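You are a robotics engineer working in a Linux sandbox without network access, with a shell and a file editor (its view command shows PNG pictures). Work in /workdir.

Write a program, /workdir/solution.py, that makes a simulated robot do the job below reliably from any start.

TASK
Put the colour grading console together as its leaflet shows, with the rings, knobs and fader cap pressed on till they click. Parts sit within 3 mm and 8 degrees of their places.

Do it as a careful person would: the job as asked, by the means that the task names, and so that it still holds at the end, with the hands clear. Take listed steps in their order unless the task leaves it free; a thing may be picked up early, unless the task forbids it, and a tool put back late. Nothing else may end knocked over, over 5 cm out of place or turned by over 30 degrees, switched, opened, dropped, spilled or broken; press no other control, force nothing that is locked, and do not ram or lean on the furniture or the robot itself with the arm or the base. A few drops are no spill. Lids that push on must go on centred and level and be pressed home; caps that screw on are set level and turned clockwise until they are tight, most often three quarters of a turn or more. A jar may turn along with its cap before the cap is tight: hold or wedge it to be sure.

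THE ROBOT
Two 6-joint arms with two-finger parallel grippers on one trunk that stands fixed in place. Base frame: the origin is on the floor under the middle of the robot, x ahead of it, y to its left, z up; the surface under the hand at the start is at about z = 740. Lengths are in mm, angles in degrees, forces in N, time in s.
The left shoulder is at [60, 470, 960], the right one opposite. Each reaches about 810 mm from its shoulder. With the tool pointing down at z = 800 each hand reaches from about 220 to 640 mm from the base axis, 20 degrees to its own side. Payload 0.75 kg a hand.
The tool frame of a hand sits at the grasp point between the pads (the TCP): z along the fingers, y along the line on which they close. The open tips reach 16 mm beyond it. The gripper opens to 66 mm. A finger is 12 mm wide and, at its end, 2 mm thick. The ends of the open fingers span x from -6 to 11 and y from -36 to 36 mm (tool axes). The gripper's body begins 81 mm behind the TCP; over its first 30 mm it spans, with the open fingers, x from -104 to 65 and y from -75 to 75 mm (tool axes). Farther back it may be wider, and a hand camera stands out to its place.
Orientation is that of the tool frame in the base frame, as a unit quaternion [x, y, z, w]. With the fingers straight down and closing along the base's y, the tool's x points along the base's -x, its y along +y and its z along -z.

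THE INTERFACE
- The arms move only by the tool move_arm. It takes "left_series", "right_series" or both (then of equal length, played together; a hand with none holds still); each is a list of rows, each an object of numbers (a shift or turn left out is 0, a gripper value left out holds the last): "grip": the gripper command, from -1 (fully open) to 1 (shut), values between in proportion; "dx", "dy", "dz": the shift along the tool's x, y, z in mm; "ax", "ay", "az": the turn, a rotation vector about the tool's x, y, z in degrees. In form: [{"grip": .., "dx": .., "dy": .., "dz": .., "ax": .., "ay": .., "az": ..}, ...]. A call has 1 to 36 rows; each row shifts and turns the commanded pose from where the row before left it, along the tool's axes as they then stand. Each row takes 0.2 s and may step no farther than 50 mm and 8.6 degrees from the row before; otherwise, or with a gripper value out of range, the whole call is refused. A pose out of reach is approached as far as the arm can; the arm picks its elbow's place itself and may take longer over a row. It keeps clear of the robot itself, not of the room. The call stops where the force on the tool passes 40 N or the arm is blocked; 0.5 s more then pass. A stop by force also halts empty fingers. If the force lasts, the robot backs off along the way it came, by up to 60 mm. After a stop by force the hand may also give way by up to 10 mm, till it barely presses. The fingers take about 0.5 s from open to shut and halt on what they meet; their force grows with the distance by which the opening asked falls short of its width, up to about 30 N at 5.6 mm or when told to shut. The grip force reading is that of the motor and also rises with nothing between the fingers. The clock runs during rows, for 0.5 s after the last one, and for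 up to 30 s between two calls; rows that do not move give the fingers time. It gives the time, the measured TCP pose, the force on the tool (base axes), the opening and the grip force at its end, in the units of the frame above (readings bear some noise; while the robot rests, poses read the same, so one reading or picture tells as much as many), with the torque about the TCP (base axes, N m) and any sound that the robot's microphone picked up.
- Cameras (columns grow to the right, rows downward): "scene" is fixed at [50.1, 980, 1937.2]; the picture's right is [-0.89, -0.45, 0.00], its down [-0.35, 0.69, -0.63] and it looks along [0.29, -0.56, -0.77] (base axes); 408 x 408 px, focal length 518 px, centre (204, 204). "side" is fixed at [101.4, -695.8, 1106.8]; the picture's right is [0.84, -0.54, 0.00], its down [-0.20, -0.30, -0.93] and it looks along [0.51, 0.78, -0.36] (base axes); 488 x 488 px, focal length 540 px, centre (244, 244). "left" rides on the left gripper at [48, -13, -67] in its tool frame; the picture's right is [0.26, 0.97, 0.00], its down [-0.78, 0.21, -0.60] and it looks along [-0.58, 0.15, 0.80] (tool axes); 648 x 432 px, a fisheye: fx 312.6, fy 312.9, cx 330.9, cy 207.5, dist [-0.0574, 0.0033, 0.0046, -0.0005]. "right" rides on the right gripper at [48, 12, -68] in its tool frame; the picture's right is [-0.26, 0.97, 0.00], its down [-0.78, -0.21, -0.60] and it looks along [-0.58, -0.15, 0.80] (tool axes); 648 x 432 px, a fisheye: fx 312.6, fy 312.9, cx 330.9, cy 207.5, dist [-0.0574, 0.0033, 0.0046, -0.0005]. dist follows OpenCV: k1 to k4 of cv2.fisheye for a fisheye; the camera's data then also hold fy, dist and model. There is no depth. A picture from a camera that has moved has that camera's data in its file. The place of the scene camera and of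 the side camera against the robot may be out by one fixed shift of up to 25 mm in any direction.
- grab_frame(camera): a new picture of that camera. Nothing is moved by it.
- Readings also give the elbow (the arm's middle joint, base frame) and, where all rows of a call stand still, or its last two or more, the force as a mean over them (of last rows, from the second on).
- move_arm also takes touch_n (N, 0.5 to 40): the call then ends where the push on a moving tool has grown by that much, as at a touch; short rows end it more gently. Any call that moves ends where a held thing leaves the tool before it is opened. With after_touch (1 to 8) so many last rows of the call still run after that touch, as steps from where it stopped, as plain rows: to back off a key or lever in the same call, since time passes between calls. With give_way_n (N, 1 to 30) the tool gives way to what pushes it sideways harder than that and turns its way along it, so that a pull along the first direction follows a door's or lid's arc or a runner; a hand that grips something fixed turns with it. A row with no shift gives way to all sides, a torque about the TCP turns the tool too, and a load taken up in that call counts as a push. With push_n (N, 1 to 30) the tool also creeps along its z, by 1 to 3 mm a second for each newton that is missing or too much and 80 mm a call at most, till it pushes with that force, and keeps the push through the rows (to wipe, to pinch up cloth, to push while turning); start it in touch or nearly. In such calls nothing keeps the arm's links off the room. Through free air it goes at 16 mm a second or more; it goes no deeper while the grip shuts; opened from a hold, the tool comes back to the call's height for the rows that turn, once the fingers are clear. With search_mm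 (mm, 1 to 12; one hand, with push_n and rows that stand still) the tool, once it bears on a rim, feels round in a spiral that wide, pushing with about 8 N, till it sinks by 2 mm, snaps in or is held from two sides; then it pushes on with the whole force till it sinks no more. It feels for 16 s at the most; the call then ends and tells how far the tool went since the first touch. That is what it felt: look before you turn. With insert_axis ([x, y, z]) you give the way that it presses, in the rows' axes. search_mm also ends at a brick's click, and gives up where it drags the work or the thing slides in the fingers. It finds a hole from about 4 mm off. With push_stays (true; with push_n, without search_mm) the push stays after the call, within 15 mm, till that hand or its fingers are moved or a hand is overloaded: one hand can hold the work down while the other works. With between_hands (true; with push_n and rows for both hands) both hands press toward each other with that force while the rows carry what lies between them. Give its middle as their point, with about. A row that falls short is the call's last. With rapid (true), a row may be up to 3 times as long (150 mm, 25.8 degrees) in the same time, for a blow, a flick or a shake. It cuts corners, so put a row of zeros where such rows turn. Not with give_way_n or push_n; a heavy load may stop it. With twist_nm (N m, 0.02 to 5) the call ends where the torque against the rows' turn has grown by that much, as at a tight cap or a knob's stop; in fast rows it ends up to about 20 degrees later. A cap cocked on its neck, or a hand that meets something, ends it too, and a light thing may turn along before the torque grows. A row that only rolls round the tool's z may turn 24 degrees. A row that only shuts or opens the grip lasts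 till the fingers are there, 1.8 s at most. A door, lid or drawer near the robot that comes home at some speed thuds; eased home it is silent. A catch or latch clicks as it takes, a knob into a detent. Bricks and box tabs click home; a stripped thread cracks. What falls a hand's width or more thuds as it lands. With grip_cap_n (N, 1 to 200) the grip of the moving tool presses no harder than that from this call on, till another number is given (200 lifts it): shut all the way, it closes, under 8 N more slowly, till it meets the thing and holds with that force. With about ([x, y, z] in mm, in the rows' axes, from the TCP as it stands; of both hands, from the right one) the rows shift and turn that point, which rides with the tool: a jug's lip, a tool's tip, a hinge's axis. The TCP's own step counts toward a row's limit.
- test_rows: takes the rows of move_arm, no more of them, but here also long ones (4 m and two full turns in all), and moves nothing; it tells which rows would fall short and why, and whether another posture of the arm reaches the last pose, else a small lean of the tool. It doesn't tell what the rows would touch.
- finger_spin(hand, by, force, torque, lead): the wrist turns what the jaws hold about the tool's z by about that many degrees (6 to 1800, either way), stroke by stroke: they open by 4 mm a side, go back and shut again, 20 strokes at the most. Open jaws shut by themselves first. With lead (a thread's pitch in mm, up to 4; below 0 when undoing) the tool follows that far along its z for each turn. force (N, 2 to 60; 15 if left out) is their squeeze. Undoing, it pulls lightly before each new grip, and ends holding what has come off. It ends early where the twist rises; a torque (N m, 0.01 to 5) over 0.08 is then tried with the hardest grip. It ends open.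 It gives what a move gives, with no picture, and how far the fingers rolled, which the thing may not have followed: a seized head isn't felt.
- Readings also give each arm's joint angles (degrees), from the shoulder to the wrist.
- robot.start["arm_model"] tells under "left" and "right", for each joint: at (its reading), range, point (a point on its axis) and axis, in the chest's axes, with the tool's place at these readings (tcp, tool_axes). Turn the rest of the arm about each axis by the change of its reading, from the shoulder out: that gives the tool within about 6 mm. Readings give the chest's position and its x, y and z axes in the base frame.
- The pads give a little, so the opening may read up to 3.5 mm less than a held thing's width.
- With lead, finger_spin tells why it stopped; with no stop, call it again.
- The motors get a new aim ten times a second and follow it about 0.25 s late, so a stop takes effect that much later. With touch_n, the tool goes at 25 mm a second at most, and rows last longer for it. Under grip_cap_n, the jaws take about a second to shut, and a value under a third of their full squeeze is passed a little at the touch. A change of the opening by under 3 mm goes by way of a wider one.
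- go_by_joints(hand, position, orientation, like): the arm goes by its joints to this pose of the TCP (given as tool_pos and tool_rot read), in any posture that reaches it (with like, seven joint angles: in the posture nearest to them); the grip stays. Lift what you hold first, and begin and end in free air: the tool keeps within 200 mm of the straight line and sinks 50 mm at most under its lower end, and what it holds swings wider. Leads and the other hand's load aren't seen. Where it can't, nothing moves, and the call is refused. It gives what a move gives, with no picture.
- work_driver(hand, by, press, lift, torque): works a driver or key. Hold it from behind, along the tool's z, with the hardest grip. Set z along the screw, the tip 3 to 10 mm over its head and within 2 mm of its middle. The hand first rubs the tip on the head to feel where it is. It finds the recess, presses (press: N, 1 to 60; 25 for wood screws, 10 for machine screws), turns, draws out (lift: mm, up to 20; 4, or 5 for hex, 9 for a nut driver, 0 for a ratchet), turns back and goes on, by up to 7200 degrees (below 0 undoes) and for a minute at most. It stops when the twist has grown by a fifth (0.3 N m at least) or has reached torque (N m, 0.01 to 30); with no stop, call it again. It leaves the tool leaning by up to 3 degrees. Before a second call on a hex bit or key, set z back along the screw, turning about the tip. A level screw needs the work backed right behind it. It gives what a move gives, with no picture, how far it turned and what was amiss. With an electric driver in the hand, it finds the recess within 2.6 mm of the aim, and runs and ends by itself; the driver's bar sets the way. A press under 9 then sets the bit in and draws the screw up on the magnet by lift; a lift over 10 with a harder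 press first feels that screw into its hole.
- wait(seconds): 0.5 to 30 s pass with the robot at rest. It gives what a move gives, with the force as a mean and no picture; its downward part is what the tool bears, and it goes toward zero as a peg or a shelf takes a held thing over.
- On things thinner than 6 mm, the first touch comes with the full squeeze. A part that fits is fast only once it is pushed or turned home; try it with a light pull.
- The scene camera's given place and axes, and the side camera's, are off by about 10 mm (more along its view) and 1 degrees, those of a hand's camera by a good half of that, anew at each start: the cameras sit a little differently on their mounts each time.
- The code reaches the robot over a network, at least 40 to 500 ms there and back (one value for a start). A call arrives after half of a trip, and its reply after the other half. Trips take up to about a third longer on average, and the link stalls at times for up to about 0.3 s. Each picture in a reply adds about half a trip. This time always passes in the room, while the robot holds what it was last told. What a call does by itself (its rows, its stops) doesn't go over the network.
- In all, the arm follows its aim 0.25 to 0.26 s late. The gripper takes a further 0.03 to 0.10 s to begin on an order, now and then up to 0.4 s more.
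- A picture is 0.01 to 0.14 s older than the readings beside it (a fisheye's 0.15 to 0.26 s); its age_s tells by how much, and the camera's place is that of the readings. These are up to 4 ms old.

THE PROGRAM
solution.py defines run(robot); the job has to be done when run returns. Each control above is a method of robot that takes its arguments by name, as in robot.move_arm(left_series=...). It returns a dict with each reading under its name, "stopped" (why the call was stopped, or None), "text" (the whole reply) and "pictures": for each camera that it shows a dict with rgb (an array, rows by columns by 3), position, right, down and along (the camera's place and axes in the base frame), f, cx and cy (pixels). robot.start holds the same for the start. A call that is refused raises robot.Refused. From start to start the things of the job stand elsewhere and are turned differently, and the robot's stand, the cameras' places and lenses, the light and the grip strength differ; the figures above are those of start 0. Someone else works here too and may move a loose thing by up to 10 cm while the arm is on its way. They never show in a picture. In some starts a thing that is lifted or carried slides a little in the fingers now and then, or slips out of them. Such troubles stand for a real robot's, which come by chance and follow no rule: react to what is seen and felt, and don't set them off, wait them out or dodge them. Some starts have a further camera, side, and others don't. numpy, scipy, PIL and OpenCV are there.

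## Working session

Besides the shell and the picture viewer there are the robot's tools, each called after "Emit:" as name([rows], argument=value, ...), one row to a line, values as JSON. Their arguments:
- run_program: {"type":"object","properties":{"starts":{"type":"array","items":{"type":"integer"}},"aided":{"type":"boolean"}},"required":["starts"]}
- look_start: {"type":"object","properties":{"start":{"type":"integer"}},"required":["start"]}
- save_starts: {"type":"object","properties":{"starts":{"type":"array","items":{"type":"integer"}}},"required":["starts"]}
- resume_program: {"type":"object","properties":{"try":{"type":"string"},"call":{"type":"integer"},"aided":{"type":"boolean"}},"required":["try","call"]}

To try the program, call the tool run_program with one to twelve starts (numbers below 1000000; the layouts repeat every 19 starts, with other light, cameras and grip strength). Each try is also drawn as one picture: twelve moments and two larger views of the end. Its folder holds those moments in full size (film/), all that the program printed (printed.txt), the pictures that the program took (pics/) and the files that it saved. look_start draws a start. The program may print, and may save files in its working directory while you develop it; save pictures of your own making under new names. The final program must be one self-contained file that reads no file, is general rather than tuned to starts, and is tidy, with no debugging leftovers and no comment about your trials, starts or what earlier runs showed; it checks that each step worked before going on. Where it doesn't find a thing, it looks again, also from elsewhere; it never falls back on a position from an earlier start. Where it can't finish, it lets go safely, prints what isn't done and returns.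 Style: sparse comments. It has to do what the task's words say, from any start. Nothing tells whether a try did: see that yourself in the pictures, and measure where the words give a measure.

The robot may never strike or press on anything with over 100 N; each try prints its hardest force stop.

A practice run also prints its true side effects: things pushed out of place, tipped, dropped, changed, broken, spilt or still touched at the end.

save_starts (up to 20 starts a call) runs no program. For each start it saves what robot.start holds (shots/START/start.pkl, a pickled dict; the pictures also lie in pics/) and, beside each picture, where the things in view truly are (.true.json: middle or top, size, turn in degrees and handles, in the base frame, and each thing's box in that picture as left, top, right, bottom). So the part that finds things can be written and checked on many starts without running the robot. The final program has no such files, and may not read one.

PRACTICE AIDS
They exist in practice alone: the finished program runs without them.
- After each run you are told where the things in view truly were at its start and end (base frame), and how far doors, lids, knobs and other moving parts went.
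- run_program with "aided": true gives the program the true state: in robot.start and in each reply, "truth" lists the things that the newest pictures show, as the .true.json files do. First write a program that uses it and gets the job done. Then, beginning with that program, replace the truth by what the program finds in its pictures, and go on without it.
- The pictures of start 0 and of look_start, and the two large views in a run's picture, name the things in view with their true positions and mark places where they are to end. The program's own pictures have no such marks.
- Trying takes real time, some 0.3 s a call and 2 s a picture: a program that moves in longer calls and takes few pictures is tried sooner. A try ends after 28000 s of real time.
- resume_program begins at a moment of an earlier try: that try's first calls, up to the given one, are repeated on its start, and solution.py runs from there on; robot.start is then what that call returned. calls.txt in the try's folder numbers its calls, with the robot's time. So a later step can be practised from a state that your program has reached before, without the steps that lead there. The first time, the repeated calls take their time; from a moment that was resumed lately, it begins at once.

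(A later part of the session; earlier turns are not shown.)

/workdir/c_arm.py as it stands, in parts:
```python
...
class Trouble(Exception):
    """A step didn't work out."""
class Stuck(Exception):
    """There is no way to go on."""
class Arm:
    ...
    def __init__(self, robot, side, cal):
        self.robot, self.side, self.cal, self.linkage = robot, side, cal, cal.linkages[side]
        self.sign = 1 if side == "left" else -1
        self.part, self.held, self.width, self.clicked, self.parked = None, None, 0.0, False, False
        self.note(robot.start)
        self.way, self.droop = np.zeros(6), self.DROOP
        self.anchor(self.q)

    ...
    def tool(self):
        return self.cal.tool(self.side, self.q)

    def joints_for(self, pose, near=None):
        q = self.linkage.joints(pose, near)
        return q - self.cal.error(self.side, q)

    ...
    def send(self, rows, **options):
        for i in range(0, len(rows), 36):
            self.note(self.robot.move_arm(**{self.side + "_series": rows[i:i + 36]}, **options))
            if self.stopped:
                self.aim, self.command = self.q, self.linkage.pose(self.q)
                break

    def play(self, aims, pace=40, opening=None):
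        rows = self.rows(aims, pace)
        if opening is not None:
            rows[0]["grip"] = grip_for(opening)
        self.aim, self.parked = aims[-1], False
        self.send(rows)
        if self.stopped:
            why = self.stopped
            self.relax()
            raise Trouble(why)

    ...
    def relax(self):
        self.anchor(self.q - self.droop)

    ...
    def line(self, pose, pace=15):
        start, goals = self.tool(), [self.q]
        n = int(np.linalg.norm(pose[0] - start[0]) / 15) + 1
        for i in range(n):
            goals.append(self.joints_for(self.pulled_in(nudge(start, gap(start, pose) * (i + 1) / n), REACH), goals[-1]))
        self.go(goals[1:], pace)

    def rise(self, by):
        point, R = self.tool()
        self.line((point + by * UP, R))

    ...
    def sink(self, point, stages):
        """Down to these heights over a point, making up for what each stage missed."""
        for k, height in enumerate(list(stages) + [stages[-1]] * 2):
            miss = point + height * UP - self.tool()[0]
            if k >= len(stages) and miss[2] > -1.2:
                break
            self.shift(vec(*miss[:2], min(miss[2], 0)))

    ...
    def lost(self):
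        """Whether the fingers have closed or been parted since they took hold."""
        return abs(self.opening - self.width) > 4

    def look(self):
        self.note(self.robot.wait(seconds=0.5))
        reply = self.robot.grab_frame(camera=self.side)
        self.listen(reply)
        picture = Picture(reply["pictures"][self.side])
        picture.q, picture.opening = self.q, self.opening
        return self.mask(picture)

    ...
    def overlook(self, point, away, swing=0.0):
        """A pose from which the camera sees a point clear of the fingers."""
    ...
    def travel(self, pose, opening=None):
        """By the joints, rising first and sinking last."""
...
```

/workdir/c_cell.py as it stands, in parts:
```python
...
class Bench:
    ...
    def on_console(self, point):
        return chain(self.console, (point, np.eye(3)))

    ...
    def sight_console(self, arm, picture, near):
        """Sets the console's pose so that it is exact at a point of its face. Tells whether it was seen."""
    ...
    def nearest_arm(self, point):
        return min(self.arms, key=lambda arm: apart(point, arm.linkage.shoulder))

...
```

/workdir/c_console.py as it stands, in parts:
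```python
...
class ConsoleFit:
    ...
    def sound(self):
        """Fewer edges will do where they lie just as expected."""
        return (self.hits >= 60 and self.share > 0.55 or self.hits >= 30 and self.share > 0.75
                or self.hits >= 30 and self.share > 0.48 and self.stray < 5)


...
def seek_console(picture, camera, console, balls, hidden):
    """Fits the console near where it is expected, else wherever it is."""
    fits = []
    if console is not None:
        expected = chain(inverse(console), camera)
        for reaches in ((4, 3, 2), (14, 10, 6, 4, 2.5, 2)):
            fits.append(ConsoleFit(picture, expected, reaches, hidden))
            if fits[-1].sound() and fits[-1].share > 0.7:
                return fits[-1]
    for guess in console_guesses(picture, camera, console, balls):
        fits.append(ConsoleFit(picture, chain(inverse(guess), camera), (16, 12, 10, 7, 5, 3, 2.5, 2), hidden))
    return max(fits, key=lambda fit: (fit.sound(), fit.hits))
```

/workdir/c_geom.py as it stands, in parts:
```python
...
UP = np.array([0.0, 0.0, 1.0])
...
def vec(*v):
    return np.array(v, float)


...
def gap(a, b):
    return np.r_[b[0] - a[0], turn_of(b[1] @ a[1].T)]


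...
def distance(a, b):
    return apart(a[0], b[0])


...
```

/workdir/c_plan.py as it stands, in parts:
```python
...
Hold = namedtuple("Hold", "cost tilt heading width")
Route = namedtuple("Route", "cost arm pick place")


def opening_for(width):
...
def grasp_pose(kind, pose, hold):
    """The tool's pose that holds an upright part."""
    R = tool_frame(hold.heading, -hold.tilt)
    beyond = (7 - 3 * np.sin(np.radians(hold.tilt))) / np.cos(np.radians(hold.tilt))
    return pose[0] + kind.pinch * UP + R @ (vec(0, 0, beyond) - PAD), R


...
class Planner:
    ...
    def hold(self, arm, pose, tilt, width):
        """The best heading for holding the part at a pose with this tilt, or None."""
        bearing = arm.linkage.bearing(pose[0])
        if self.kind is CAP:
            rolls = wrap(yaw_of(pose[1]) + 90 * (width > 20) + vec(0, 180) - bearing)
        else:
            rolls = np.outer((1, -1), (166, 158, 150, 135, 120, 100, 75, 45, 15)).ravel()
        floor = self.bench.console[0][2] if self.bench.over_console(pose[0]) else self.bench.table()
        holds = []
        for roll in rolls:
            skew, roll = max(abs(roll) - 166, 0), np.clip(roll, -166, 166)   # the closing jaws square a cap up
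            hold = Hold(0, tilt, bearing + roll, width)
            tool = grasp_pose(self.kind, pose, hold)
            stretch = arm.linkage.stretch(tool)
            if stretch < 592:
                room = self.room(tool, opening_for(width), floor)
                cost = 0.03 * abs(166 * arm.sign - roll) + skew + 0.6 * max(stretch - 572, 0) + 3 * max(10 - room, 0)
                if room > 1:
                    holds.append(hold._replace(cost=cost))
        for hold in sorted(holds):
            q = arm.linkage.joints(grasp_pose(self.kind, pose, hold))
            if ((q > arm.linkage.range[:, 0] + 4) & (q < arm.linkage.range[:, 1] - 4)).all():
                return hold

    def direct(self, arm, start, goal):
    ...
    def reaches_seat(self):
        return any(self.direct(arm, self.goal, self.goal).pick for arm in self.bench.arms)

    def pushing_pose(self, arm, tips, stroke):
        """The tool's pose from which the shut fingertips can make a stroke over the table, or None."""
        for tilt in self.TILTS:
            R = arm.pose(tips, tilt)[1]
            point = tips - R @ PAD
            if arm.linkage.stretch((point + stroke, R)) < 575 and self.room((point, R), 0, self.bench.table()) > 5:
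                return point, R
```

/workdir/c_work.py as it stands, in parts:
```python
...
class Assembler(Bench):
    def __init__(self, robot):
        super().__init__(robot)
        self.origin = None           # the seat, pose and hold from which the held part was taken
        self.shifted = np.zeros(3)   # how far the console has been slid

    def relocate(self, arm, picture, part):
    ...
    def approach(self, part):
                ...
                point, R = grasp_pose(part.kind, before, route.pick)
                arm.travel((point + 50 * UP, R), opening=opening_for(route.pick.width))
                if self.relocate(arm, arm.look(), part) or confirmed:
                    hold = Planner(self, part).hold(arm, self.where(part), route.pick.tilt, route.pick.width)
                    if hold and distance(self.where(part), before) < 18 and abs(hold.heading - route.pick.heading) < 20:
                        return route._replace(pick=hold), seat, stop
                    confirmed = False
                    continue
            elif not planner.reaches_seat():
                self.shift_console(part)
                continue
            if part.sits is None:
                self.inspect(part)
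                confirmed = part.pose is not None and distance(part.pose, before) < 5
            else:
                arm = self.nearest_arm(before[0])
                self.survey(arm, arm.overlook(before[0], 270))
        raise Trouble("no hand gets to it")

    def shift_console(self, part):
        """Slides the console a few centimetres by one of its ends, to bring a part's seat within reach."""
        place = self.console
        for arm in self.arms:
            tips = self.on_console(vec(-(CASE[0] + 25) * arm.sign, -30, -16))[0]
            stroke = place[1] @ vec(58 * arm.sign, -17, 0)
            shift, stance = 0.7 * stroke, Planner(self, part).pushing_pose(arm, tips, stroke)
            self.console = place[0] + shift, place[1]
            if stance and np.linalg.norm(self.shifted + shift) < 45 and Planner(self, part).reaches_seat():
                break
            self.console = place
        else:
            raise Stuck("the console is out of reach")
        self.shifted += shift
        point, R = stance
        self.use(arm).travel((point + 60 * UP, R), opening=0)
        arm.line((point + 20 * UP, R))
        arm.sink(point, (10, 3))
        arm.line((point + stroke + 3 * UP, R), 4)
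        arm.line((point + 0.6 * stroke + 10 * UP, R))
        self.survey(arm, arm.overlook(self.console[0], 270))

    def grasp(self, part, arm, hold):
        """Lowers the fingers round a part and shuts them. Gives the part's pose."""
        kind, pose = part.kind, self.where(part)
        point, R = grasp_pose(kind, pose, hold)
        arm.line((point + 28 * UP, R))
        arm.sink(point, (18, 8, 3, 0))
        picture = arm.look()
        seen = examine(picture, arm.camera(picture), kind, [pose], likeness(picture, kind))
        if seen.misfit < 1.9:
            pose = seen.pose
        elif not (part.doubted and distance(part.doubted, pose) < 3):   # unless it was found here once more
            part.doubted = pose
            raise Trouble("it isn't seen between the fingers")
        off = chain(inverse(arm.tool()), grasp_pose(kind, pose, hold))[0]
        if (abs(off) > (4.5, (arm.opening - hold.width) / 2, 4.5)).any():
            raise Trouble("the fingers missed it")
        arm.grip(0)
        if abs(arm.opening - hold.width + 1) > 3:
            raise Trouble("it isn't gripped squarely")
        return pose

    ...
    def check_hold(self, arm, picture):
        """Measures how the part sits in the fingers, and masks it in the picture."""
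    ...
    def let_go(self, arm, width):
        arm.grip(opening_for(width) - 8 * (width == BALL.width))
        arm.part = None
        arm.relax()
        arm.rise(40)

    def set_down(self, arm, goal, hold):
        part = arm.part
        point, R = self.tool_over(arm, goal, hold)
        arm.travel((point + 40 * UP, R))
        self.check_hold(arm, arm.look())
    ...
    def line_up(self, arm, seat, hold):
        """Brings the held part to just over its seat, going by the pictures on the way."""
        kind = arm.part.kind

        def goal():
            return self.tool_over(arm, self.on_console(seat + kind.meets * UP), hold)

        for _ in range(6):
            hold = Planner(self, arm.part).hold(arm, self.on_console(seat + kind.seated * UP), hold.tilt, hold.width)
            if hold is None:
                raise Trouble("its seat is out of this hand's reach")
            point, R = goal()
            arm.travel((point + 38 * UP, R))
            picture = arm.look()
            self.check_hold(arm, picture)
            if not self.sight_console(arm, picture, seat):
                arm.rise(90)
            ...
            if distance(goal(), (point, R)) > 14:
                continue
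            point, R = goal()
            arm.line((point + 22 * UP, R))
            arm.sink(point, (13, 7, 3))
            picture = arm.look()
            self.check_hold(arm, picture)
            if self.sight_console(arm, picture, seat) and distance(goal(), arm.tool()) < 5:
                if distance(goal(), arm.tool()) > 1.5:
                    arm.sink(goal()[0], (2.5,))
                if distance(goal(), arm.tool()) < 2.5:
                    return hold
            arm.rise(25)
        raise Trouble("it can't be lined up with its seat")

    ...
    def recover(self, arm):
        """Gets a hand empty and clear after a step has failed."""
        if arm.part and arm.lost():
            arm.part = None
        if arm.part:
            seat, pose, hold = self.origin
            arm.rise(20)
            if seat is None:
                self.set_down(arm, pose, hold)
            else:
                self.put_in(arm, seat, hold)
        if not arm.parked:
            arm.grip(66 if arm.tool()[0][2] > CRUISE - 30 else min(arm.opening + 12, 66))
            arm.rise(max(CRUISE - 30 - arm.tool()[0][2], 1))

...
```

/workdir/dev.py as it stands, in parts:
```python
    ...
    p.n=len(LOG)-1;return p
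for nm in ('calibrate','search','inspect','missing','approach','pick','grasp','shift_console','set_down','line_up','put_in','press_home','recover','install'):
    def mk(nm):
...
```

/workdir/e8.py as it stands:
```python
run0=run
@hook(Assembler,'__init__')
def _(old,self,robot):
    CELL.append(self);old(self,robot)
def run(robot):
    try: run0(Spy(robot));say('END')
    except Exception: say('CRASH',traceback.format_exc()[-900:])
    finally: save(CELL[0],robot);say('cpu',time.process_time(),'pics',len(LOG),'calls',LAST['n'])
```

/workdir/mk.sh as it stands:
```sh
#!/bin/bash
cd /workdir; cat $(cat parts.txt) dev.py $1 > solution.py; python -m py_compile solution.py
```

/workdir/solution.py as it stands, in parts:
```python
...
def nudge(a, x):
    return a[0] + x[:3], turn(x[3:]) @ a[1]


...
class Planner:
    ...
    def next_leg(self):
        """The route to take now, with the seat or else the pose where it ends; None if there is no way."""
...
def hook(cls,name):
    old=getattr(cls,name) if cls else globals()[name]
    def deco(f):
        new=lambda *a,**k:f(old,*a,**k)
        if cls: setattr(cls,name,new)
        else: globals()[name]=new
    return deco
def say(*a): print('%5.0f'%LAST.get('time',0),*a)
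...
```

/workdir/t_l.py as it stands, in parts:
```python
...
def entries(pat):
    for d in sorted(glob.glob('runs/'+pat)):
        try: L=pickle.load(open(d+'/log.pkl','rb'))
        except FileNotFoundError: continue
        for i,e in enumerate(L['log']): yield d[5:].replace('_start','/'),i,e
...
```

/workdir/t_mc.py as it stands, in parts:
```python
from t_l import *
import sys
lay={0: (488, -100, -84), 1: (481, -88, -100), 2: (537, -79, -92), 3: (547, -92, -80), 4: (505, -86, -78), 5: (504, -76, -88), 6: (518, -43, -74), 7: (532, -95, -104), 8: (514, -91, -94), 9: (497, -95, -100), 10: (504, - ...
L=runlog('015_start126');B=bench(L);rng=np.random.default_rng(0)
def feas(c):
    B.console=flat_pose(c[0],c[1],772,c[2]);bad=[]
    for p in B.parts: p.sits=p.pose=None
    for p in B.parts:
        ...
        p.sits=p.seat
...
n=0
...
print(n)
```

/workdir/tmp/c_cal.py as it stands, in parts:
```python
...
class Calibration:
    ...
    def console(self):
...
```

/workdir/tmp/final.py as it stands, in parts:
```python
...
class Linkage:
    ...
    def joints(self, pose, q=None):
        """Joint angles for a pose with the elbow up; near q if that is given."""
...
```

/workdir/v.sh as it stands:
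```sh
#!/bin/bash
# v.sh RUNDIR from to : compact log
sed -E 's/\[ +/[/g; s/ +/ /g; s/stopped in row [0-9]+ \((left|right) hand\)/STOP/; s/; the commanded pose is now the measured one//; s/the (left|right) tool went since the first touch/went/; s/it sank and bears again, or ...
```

```bash
cd /workdir && python - <<'E'
s=open('c_work.py').read()
a=s.index('    def shift_console');b=s.index('    def grasp(')
s=s[:a]+s[b:]
s=s.replace('''            elif not planner.reaches_seat():
                self.shift_console(part)
                continue
''','''            elif not planner.reaches_seat():
                self.view_all(self.nearest_arm(self.console[0]), 0)
                continue
''')
s=s.replace('''        self.origin = None           # the seat, pose and hold from which the held part was taken
        self.shifted = np.zeros(3)   # how far the console has been slid
''','''        self.origin = None   # the seat, pose and hold from which the held part was taken
''')
s=s.replace('''            arm.relax()
            arm.rise(30)
        else:
''','''            arm.relax()
            try:
                arm.rise(30)
            except Trouble:   # it has caught on its seat, so it can be let go and pressed home
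                break
        else:
''')
s=s.replace("if arm.part and arm.lost():","if arm.lost() or arm.stops > 1:")
open('c_work.py','w').write(s)
s=open('c_plan.py').read()
a=s.index('\n    def pushing_pose');s=s[:a]+'\n\n'
s=s.replace('''            q = arm.linkage.joints(grasp_pose(self.kind, pose, hold))
            if ((q > arm.linkage.range[:, 0] + 4) & (q < arm.linkage.range[:, 1] - 4)).all():
                return hold
''','''            q, (low, high) = arm.joints_for(grasp_pose(self.kind, pose, hold)), arm.linkage.range.T
            play = np.minimum(q - low, high - q)
            if (play > LEAST_PLAY).all():
                return hold._replace(cost=hold.cost + 8 * max(4 - play[1], 0))
''')
s=s.replace('''Route = namedtuple("Route", "cost arm pick place")
''','''Route = namedtuple("Route", "cost arm pick place")
LEAST_PLAY = vec(4, 1.5, 4, 4, 4, 4)   # between each joint and the ends of its range
''')
open('c_plan.py','w').write(s)
s=open('c_console.py').read()
s=s.replace("if fits[-1].sound() and fits[-1].share > 0.7:","if fits[-1].sound() and fits[-1].share > 0.7 and fits[-1].stray < 6:")
open('c_console.py','w').write(s)
E
python - <<'E'
from t_l import *
exec(open('t_mc.py').read().split('print([')[0].split('import sys')[1])
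n=0
for k in range(190):
    c=vec(*lay[k%19]);a=rng.uniform(0,6.28);r=rng.uniform(50,100);c+=(r*np.cos(a),r*np.sin(a),rng.uniform(-15,15))
    n+=bool(feas(c))
print(n,'of 190')
# strays in ordinary views
S=[]
for name,i,e in entries('020_start14[259]'):
    if 'console1' in e: S.append(np.linalg.norm(gap(e['console'],e['console1'])[:3]))
print(np.percentile(S,[50,90,97,100]))
E
cat c_cal.py
```

```text
21 of 190
[0.63 1.74 3.08 5.84]
# ---------------------------------------------------------------- calibration

class Calibration:
    """Joint offsets, sag and camera mount of each arm, fitted together with the console's place.

    An arm's values: 6 joint offsets, 4 sag factors (joints 2 to 5), 6 for the mount.
    """
    SPREAD = np.r_[0.8, 0.8, 0.8, 2.5, 2.5, 4.0, 0.08, 0.12, 0.3, 0.3, 7, 7, 7, 0.5, 0.5, 0.5]
    NOISE = vec(0.25, 0.25, 0.25, 0.06, 0.06, 0.06)

    def __init__(self, linkages, mounts):
        self.linkages, self.mounts = linkages, mounts
        self.values = {side: np.zeros(len(self.SPREAD)) for side in linkages}
        self.height, self.places, self.views, self.fingers, self.cost = TABLE + FACE_HEIGHT, [], [], {}, 0.0

    def mount(self, side, values=None):
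        return nudge(self.mounts[side], (self.values[side] if values is None else values)[10:])

    def error(self, side, q, values=None, torques=None):
        values = self.values[side] if values is None else values
        torques = self.linkages[side].weight_torques(q) if torques is None else torques
        return values[:6] + np.r_[0, values[6:10], 0] * torques

    def tool(self, side, q):
        return self.linkages[side].pose(q + self.error(side, q))

    def console(self):
        x, y, yaw = self.places[-1]
        return flat_pose(x, y, self.height, yaw)

    @classmethod
    def weights(cls, info):
        spread = 0.3 ** 2 * np.linalg.inv(info + 1e-6 * np.eye(6)) + np.diag(cls.NOISE ** 2)
        return np.linalg.cholesky(np.linalg.inv(spread)).T

    def add_view(self, side, q, fit):
        """Adds a view of the console; one that can't be squared with the others means it was moved."""
        view = side, q, self.linkages[side].weight_torques(q), fit.camera, self.weights(fit.info)
        before = self.values, self.height, self.places, self.cost
        if self.places:
            self.views.append((*view, len(self.places) - 1))
            self.solve()
            if self.cost < before[3] + 80:
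                return
            self.views.pop()
            self.values, self.height, self.places, self.cost = before
        place = chain(chain(self.tool(side, q), self.mount(side)), inverse(fit.camera))
        self.places.append(vec(*place[0][:2], yaw_of(place[1])))
        self.views.append((*view, len(self.places) - 1))
        self.solve()

    def add_fingers(self, side, mount, info):
        self.fingers[side] = mount, self.weights(info)
        self.solve()

    def solve(self):
        sides, n = list(self.values), len(self.SPREAD)
        x = np.concatenate([*self.values.values(), [self.height], *self.places])
        own = {side: np.arange(n) + n * k for k, side in enumerate(sides)}
        z = n * len(sides)

        def view_miss(x, side, q, torques, seen, _, k):
            values, (cx, cy, yaw) = x[own[side]], x[z + 1 + 3 * k:z + 4 + 3 * k]
            tool = self.linkages[side].pose(q + self.error(side, q, values, torques))
            return gap(seen, chain(inverse(flat_pose(cx, cy, x[z], yaw)), chain(tool, self.mount(side, values))))

        terms = [(lambda x, v=v: v[4] @ view_miss(x, *v), np.r_[own[v[0]], z, z + 1 + 3 * v[5] + np.arange(3)])
                 for v in self.views]
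        terms += [(lambda x, s=s, m=m, w=w: w @ gap(m, self.mount(s, x[own[s]])), own[s][10:])
                  for s, (m, w) in self.fingers.items()]
        home = np.concatenate([np.zeros(z), [TABLE + FACE_HEIGHT], *self.places])
        prior = np.concatenate([self.SPREAD] * len(sides) + [[2.0], np.full(3 * len(self.places), 100.0)]) ** -2.0
        for soft in (1e3, 30, 4):
            A, b = np.diag(prior), prior * (x - home)
            for miss, used in terms:
                r = miss(x)
                J = np.stack([(miss(x + 1e-3 * np.eye(len(x))[k]) - r) / 1e-3 for k in used], 1)
                w = 1 / (1 + r @ r / soft ** 2)
                A[np.ix_(used, used)] += w * J.T @ J
                b[used] += w * J.T @ r
            x = x - np.linalg.solve(A, b)
        self.values = {side: x[own[side]] for side in sides}
        self.height, self.places = x[z], list(x[z + 1:].reshape(-1, 3))
        self.cost = prior @ (x - home) ** 2 + sum(miss(x) @ miss(x) for miss, _ in terms)
```

```bash
cd /workdir && python - <<'E'
s=open('c_work.py').read()
s=s.replace('''                self.view_all(self.nearest_arm(self.console[0]), 0)
                continue
''','''                raise Stuck(f"no hand reaches the seat of the {part.name}")
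''')
old=s[s.index('        for _ in range(6):\n            hold = Planner(self, arm.part)'):s.index('                if distance(goal(), arm.tool()) > 1.5')]
new='''        def sighted():
            picture = arm.look()
            self.check_hold(arm, picture)
            return self.sight_console(arm, picture, seat)

        for attempt in range(6):
            hold = Planner(self, arm.part).hold(arm, self.on_console(seat + kind.seated * UP), hold.tilt, hold.width)
            if hold is None:
                raise Trouble("its seat is out of this hand's reach")
            point, R = goal()
            arm.travel((point + 38 * UP, R))
            if not sighted():
                arm.travel(arm.overlook(self.console[0], 260, 20 * attempt))
                sighted()
                continue
            if distance(goal(), (point, R)) > 14:
                continue
            point, R = goal()
            arm.line((point + 22 * UP, R))
            arm.sink(point, (13, 7, 3))
            if sighted() and distance(goal(), arm.tool()) < 5:
'''
s=s.replace(old,new)
open('c_work.py','w').write(s)
s=open('c_arm.py').read()
s=s.replace('''        self.send(rows)
        if self.stopped:
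''','''        self.send(rows)
        self.stops = self.stops + 1 if self.stopped else 0
        if self.stopped:
''')
s=s.replace('''        self.part, self.held, self.width, self.clicked, self.parked = None, None, 0.0, False, False
''','''        self.part, self.held, self.width = None, None, 0.0   # what it holds, its pose in the hand, the opening on it
        self.clicked, self.parked, self.stops = False, False, 0
''')
open('c_arm.py','w').write(s)
s=open('dev.py').read().replace("'shift_console',",'').replace(",'shift_console'",'');open('dev.py','w').write(s)
E
grep -n "shift_console" dev.py c_*.py; ./v.sh 020_start152 0 800 | awk '{t=$1+0; if (t>0) {if (t-p>13) print t-p": "$0; p=t}}' | cut -c1-150 | head -20; grep cpu runs/020*/out.txt | cut -c1-100
```

```text
32:  32 fingers right [3.7 -3.7 7.1 0.2 -0.1 0.2] shares [0.81, 0.8, 0.8, 0.8, 0.76, 0.38, 0.31, 0.3, 0.29, 0.29]
53:  85 fingers left [0.8 -5.5 -5.0 -0.0 0.6 -0.5] shares [0.86, 0.86, 0.86, 0.75, 0.47, 0.39, 0.38, 0.37, 0.31, 0.29]
16:  101 == install right trackball call 58
14:  210 #31 reloc 1.0
20:  689 #91 reloc 1.3
runs/020_start141/out.txt:  459 cpu 28.730551288 pics 74 calls 366
runs/020_start142/out.txt:  526 cpu 29.373091694 pics 101 calls 477
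runs/020_start143/out.txt:  829 cpu 58.021392533 pics 118 calls 591
runs/020_start144/out.txt:  626 cpu 42.315287943 pics 107 calls 523
runs/020_start145/out.txt:  584 cpu 50.164239253 pics 103 calls 483
runs/020_start146/out.txt:  627 cpu 55.409489295 pics 104 calls 494
runs/020_start147/out.txt:  739 cpu 57.363743111 pics 105 calls 521
runs/020_start148/out.txt: 1331 cpu 462.863763632 pics 185 calls 777
runs/020_start149/out.txt:  717 cpu 31.1633059 pics 99 calls 478
runs/020_start150/out.txt:  644 cpu 43.046251826 pics 104 calls 508
runs/020_start151/out.txt: 1348 cpu 457.848771453 pics 193 calls 831
runs/020_start152/out.txt:  797 cpu 30.801514393 pics 103 calls 498
```

```bash
cd /workdir && cat > e12.py <<'E'
# spoils the console's estimate now and then, as if it had been moved
import random
RNG=random.Random()
def spoil(self,part,ok):
    c=self.console
    for _ in range(20):
        a,r=RNG.uniform(0,6.28),RNG.uniform(40,100)
        self.console=nudge(c,vec(r*np.cos(a),r*np.sin(a),0,0,0,RNG.uniform(-15,15)))
        if ok(): say('SHIFT',gap(c,self.console)[[0,1,5]]);return
    self.console=c
@hook(Assembler,'line_up')
def _(old,self,arm,seat,hold):
    if RNG.random()<.13 and 'recover' not in STACK: spoil(self,arm.part,lambda:Planner(self,arm.part).hold(arm,self.on_console(seat+arm.part.kind.seated*UP),hold.tilt,hold.width))
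    return old(self,arm,seat,hold)
@hook(Assembler,'approach')
def _(old,self,part):
    if part.sits is not None and RNG.random()<.3: spoil(self,part,lambda:Planner(self,part).next_leg())
    return old(self,part)
E
./mk.sh "e8.py e12.py" && python chk.py solution.py | head -3
```

```text
undefined {}
unused [] []
attrs? []
```

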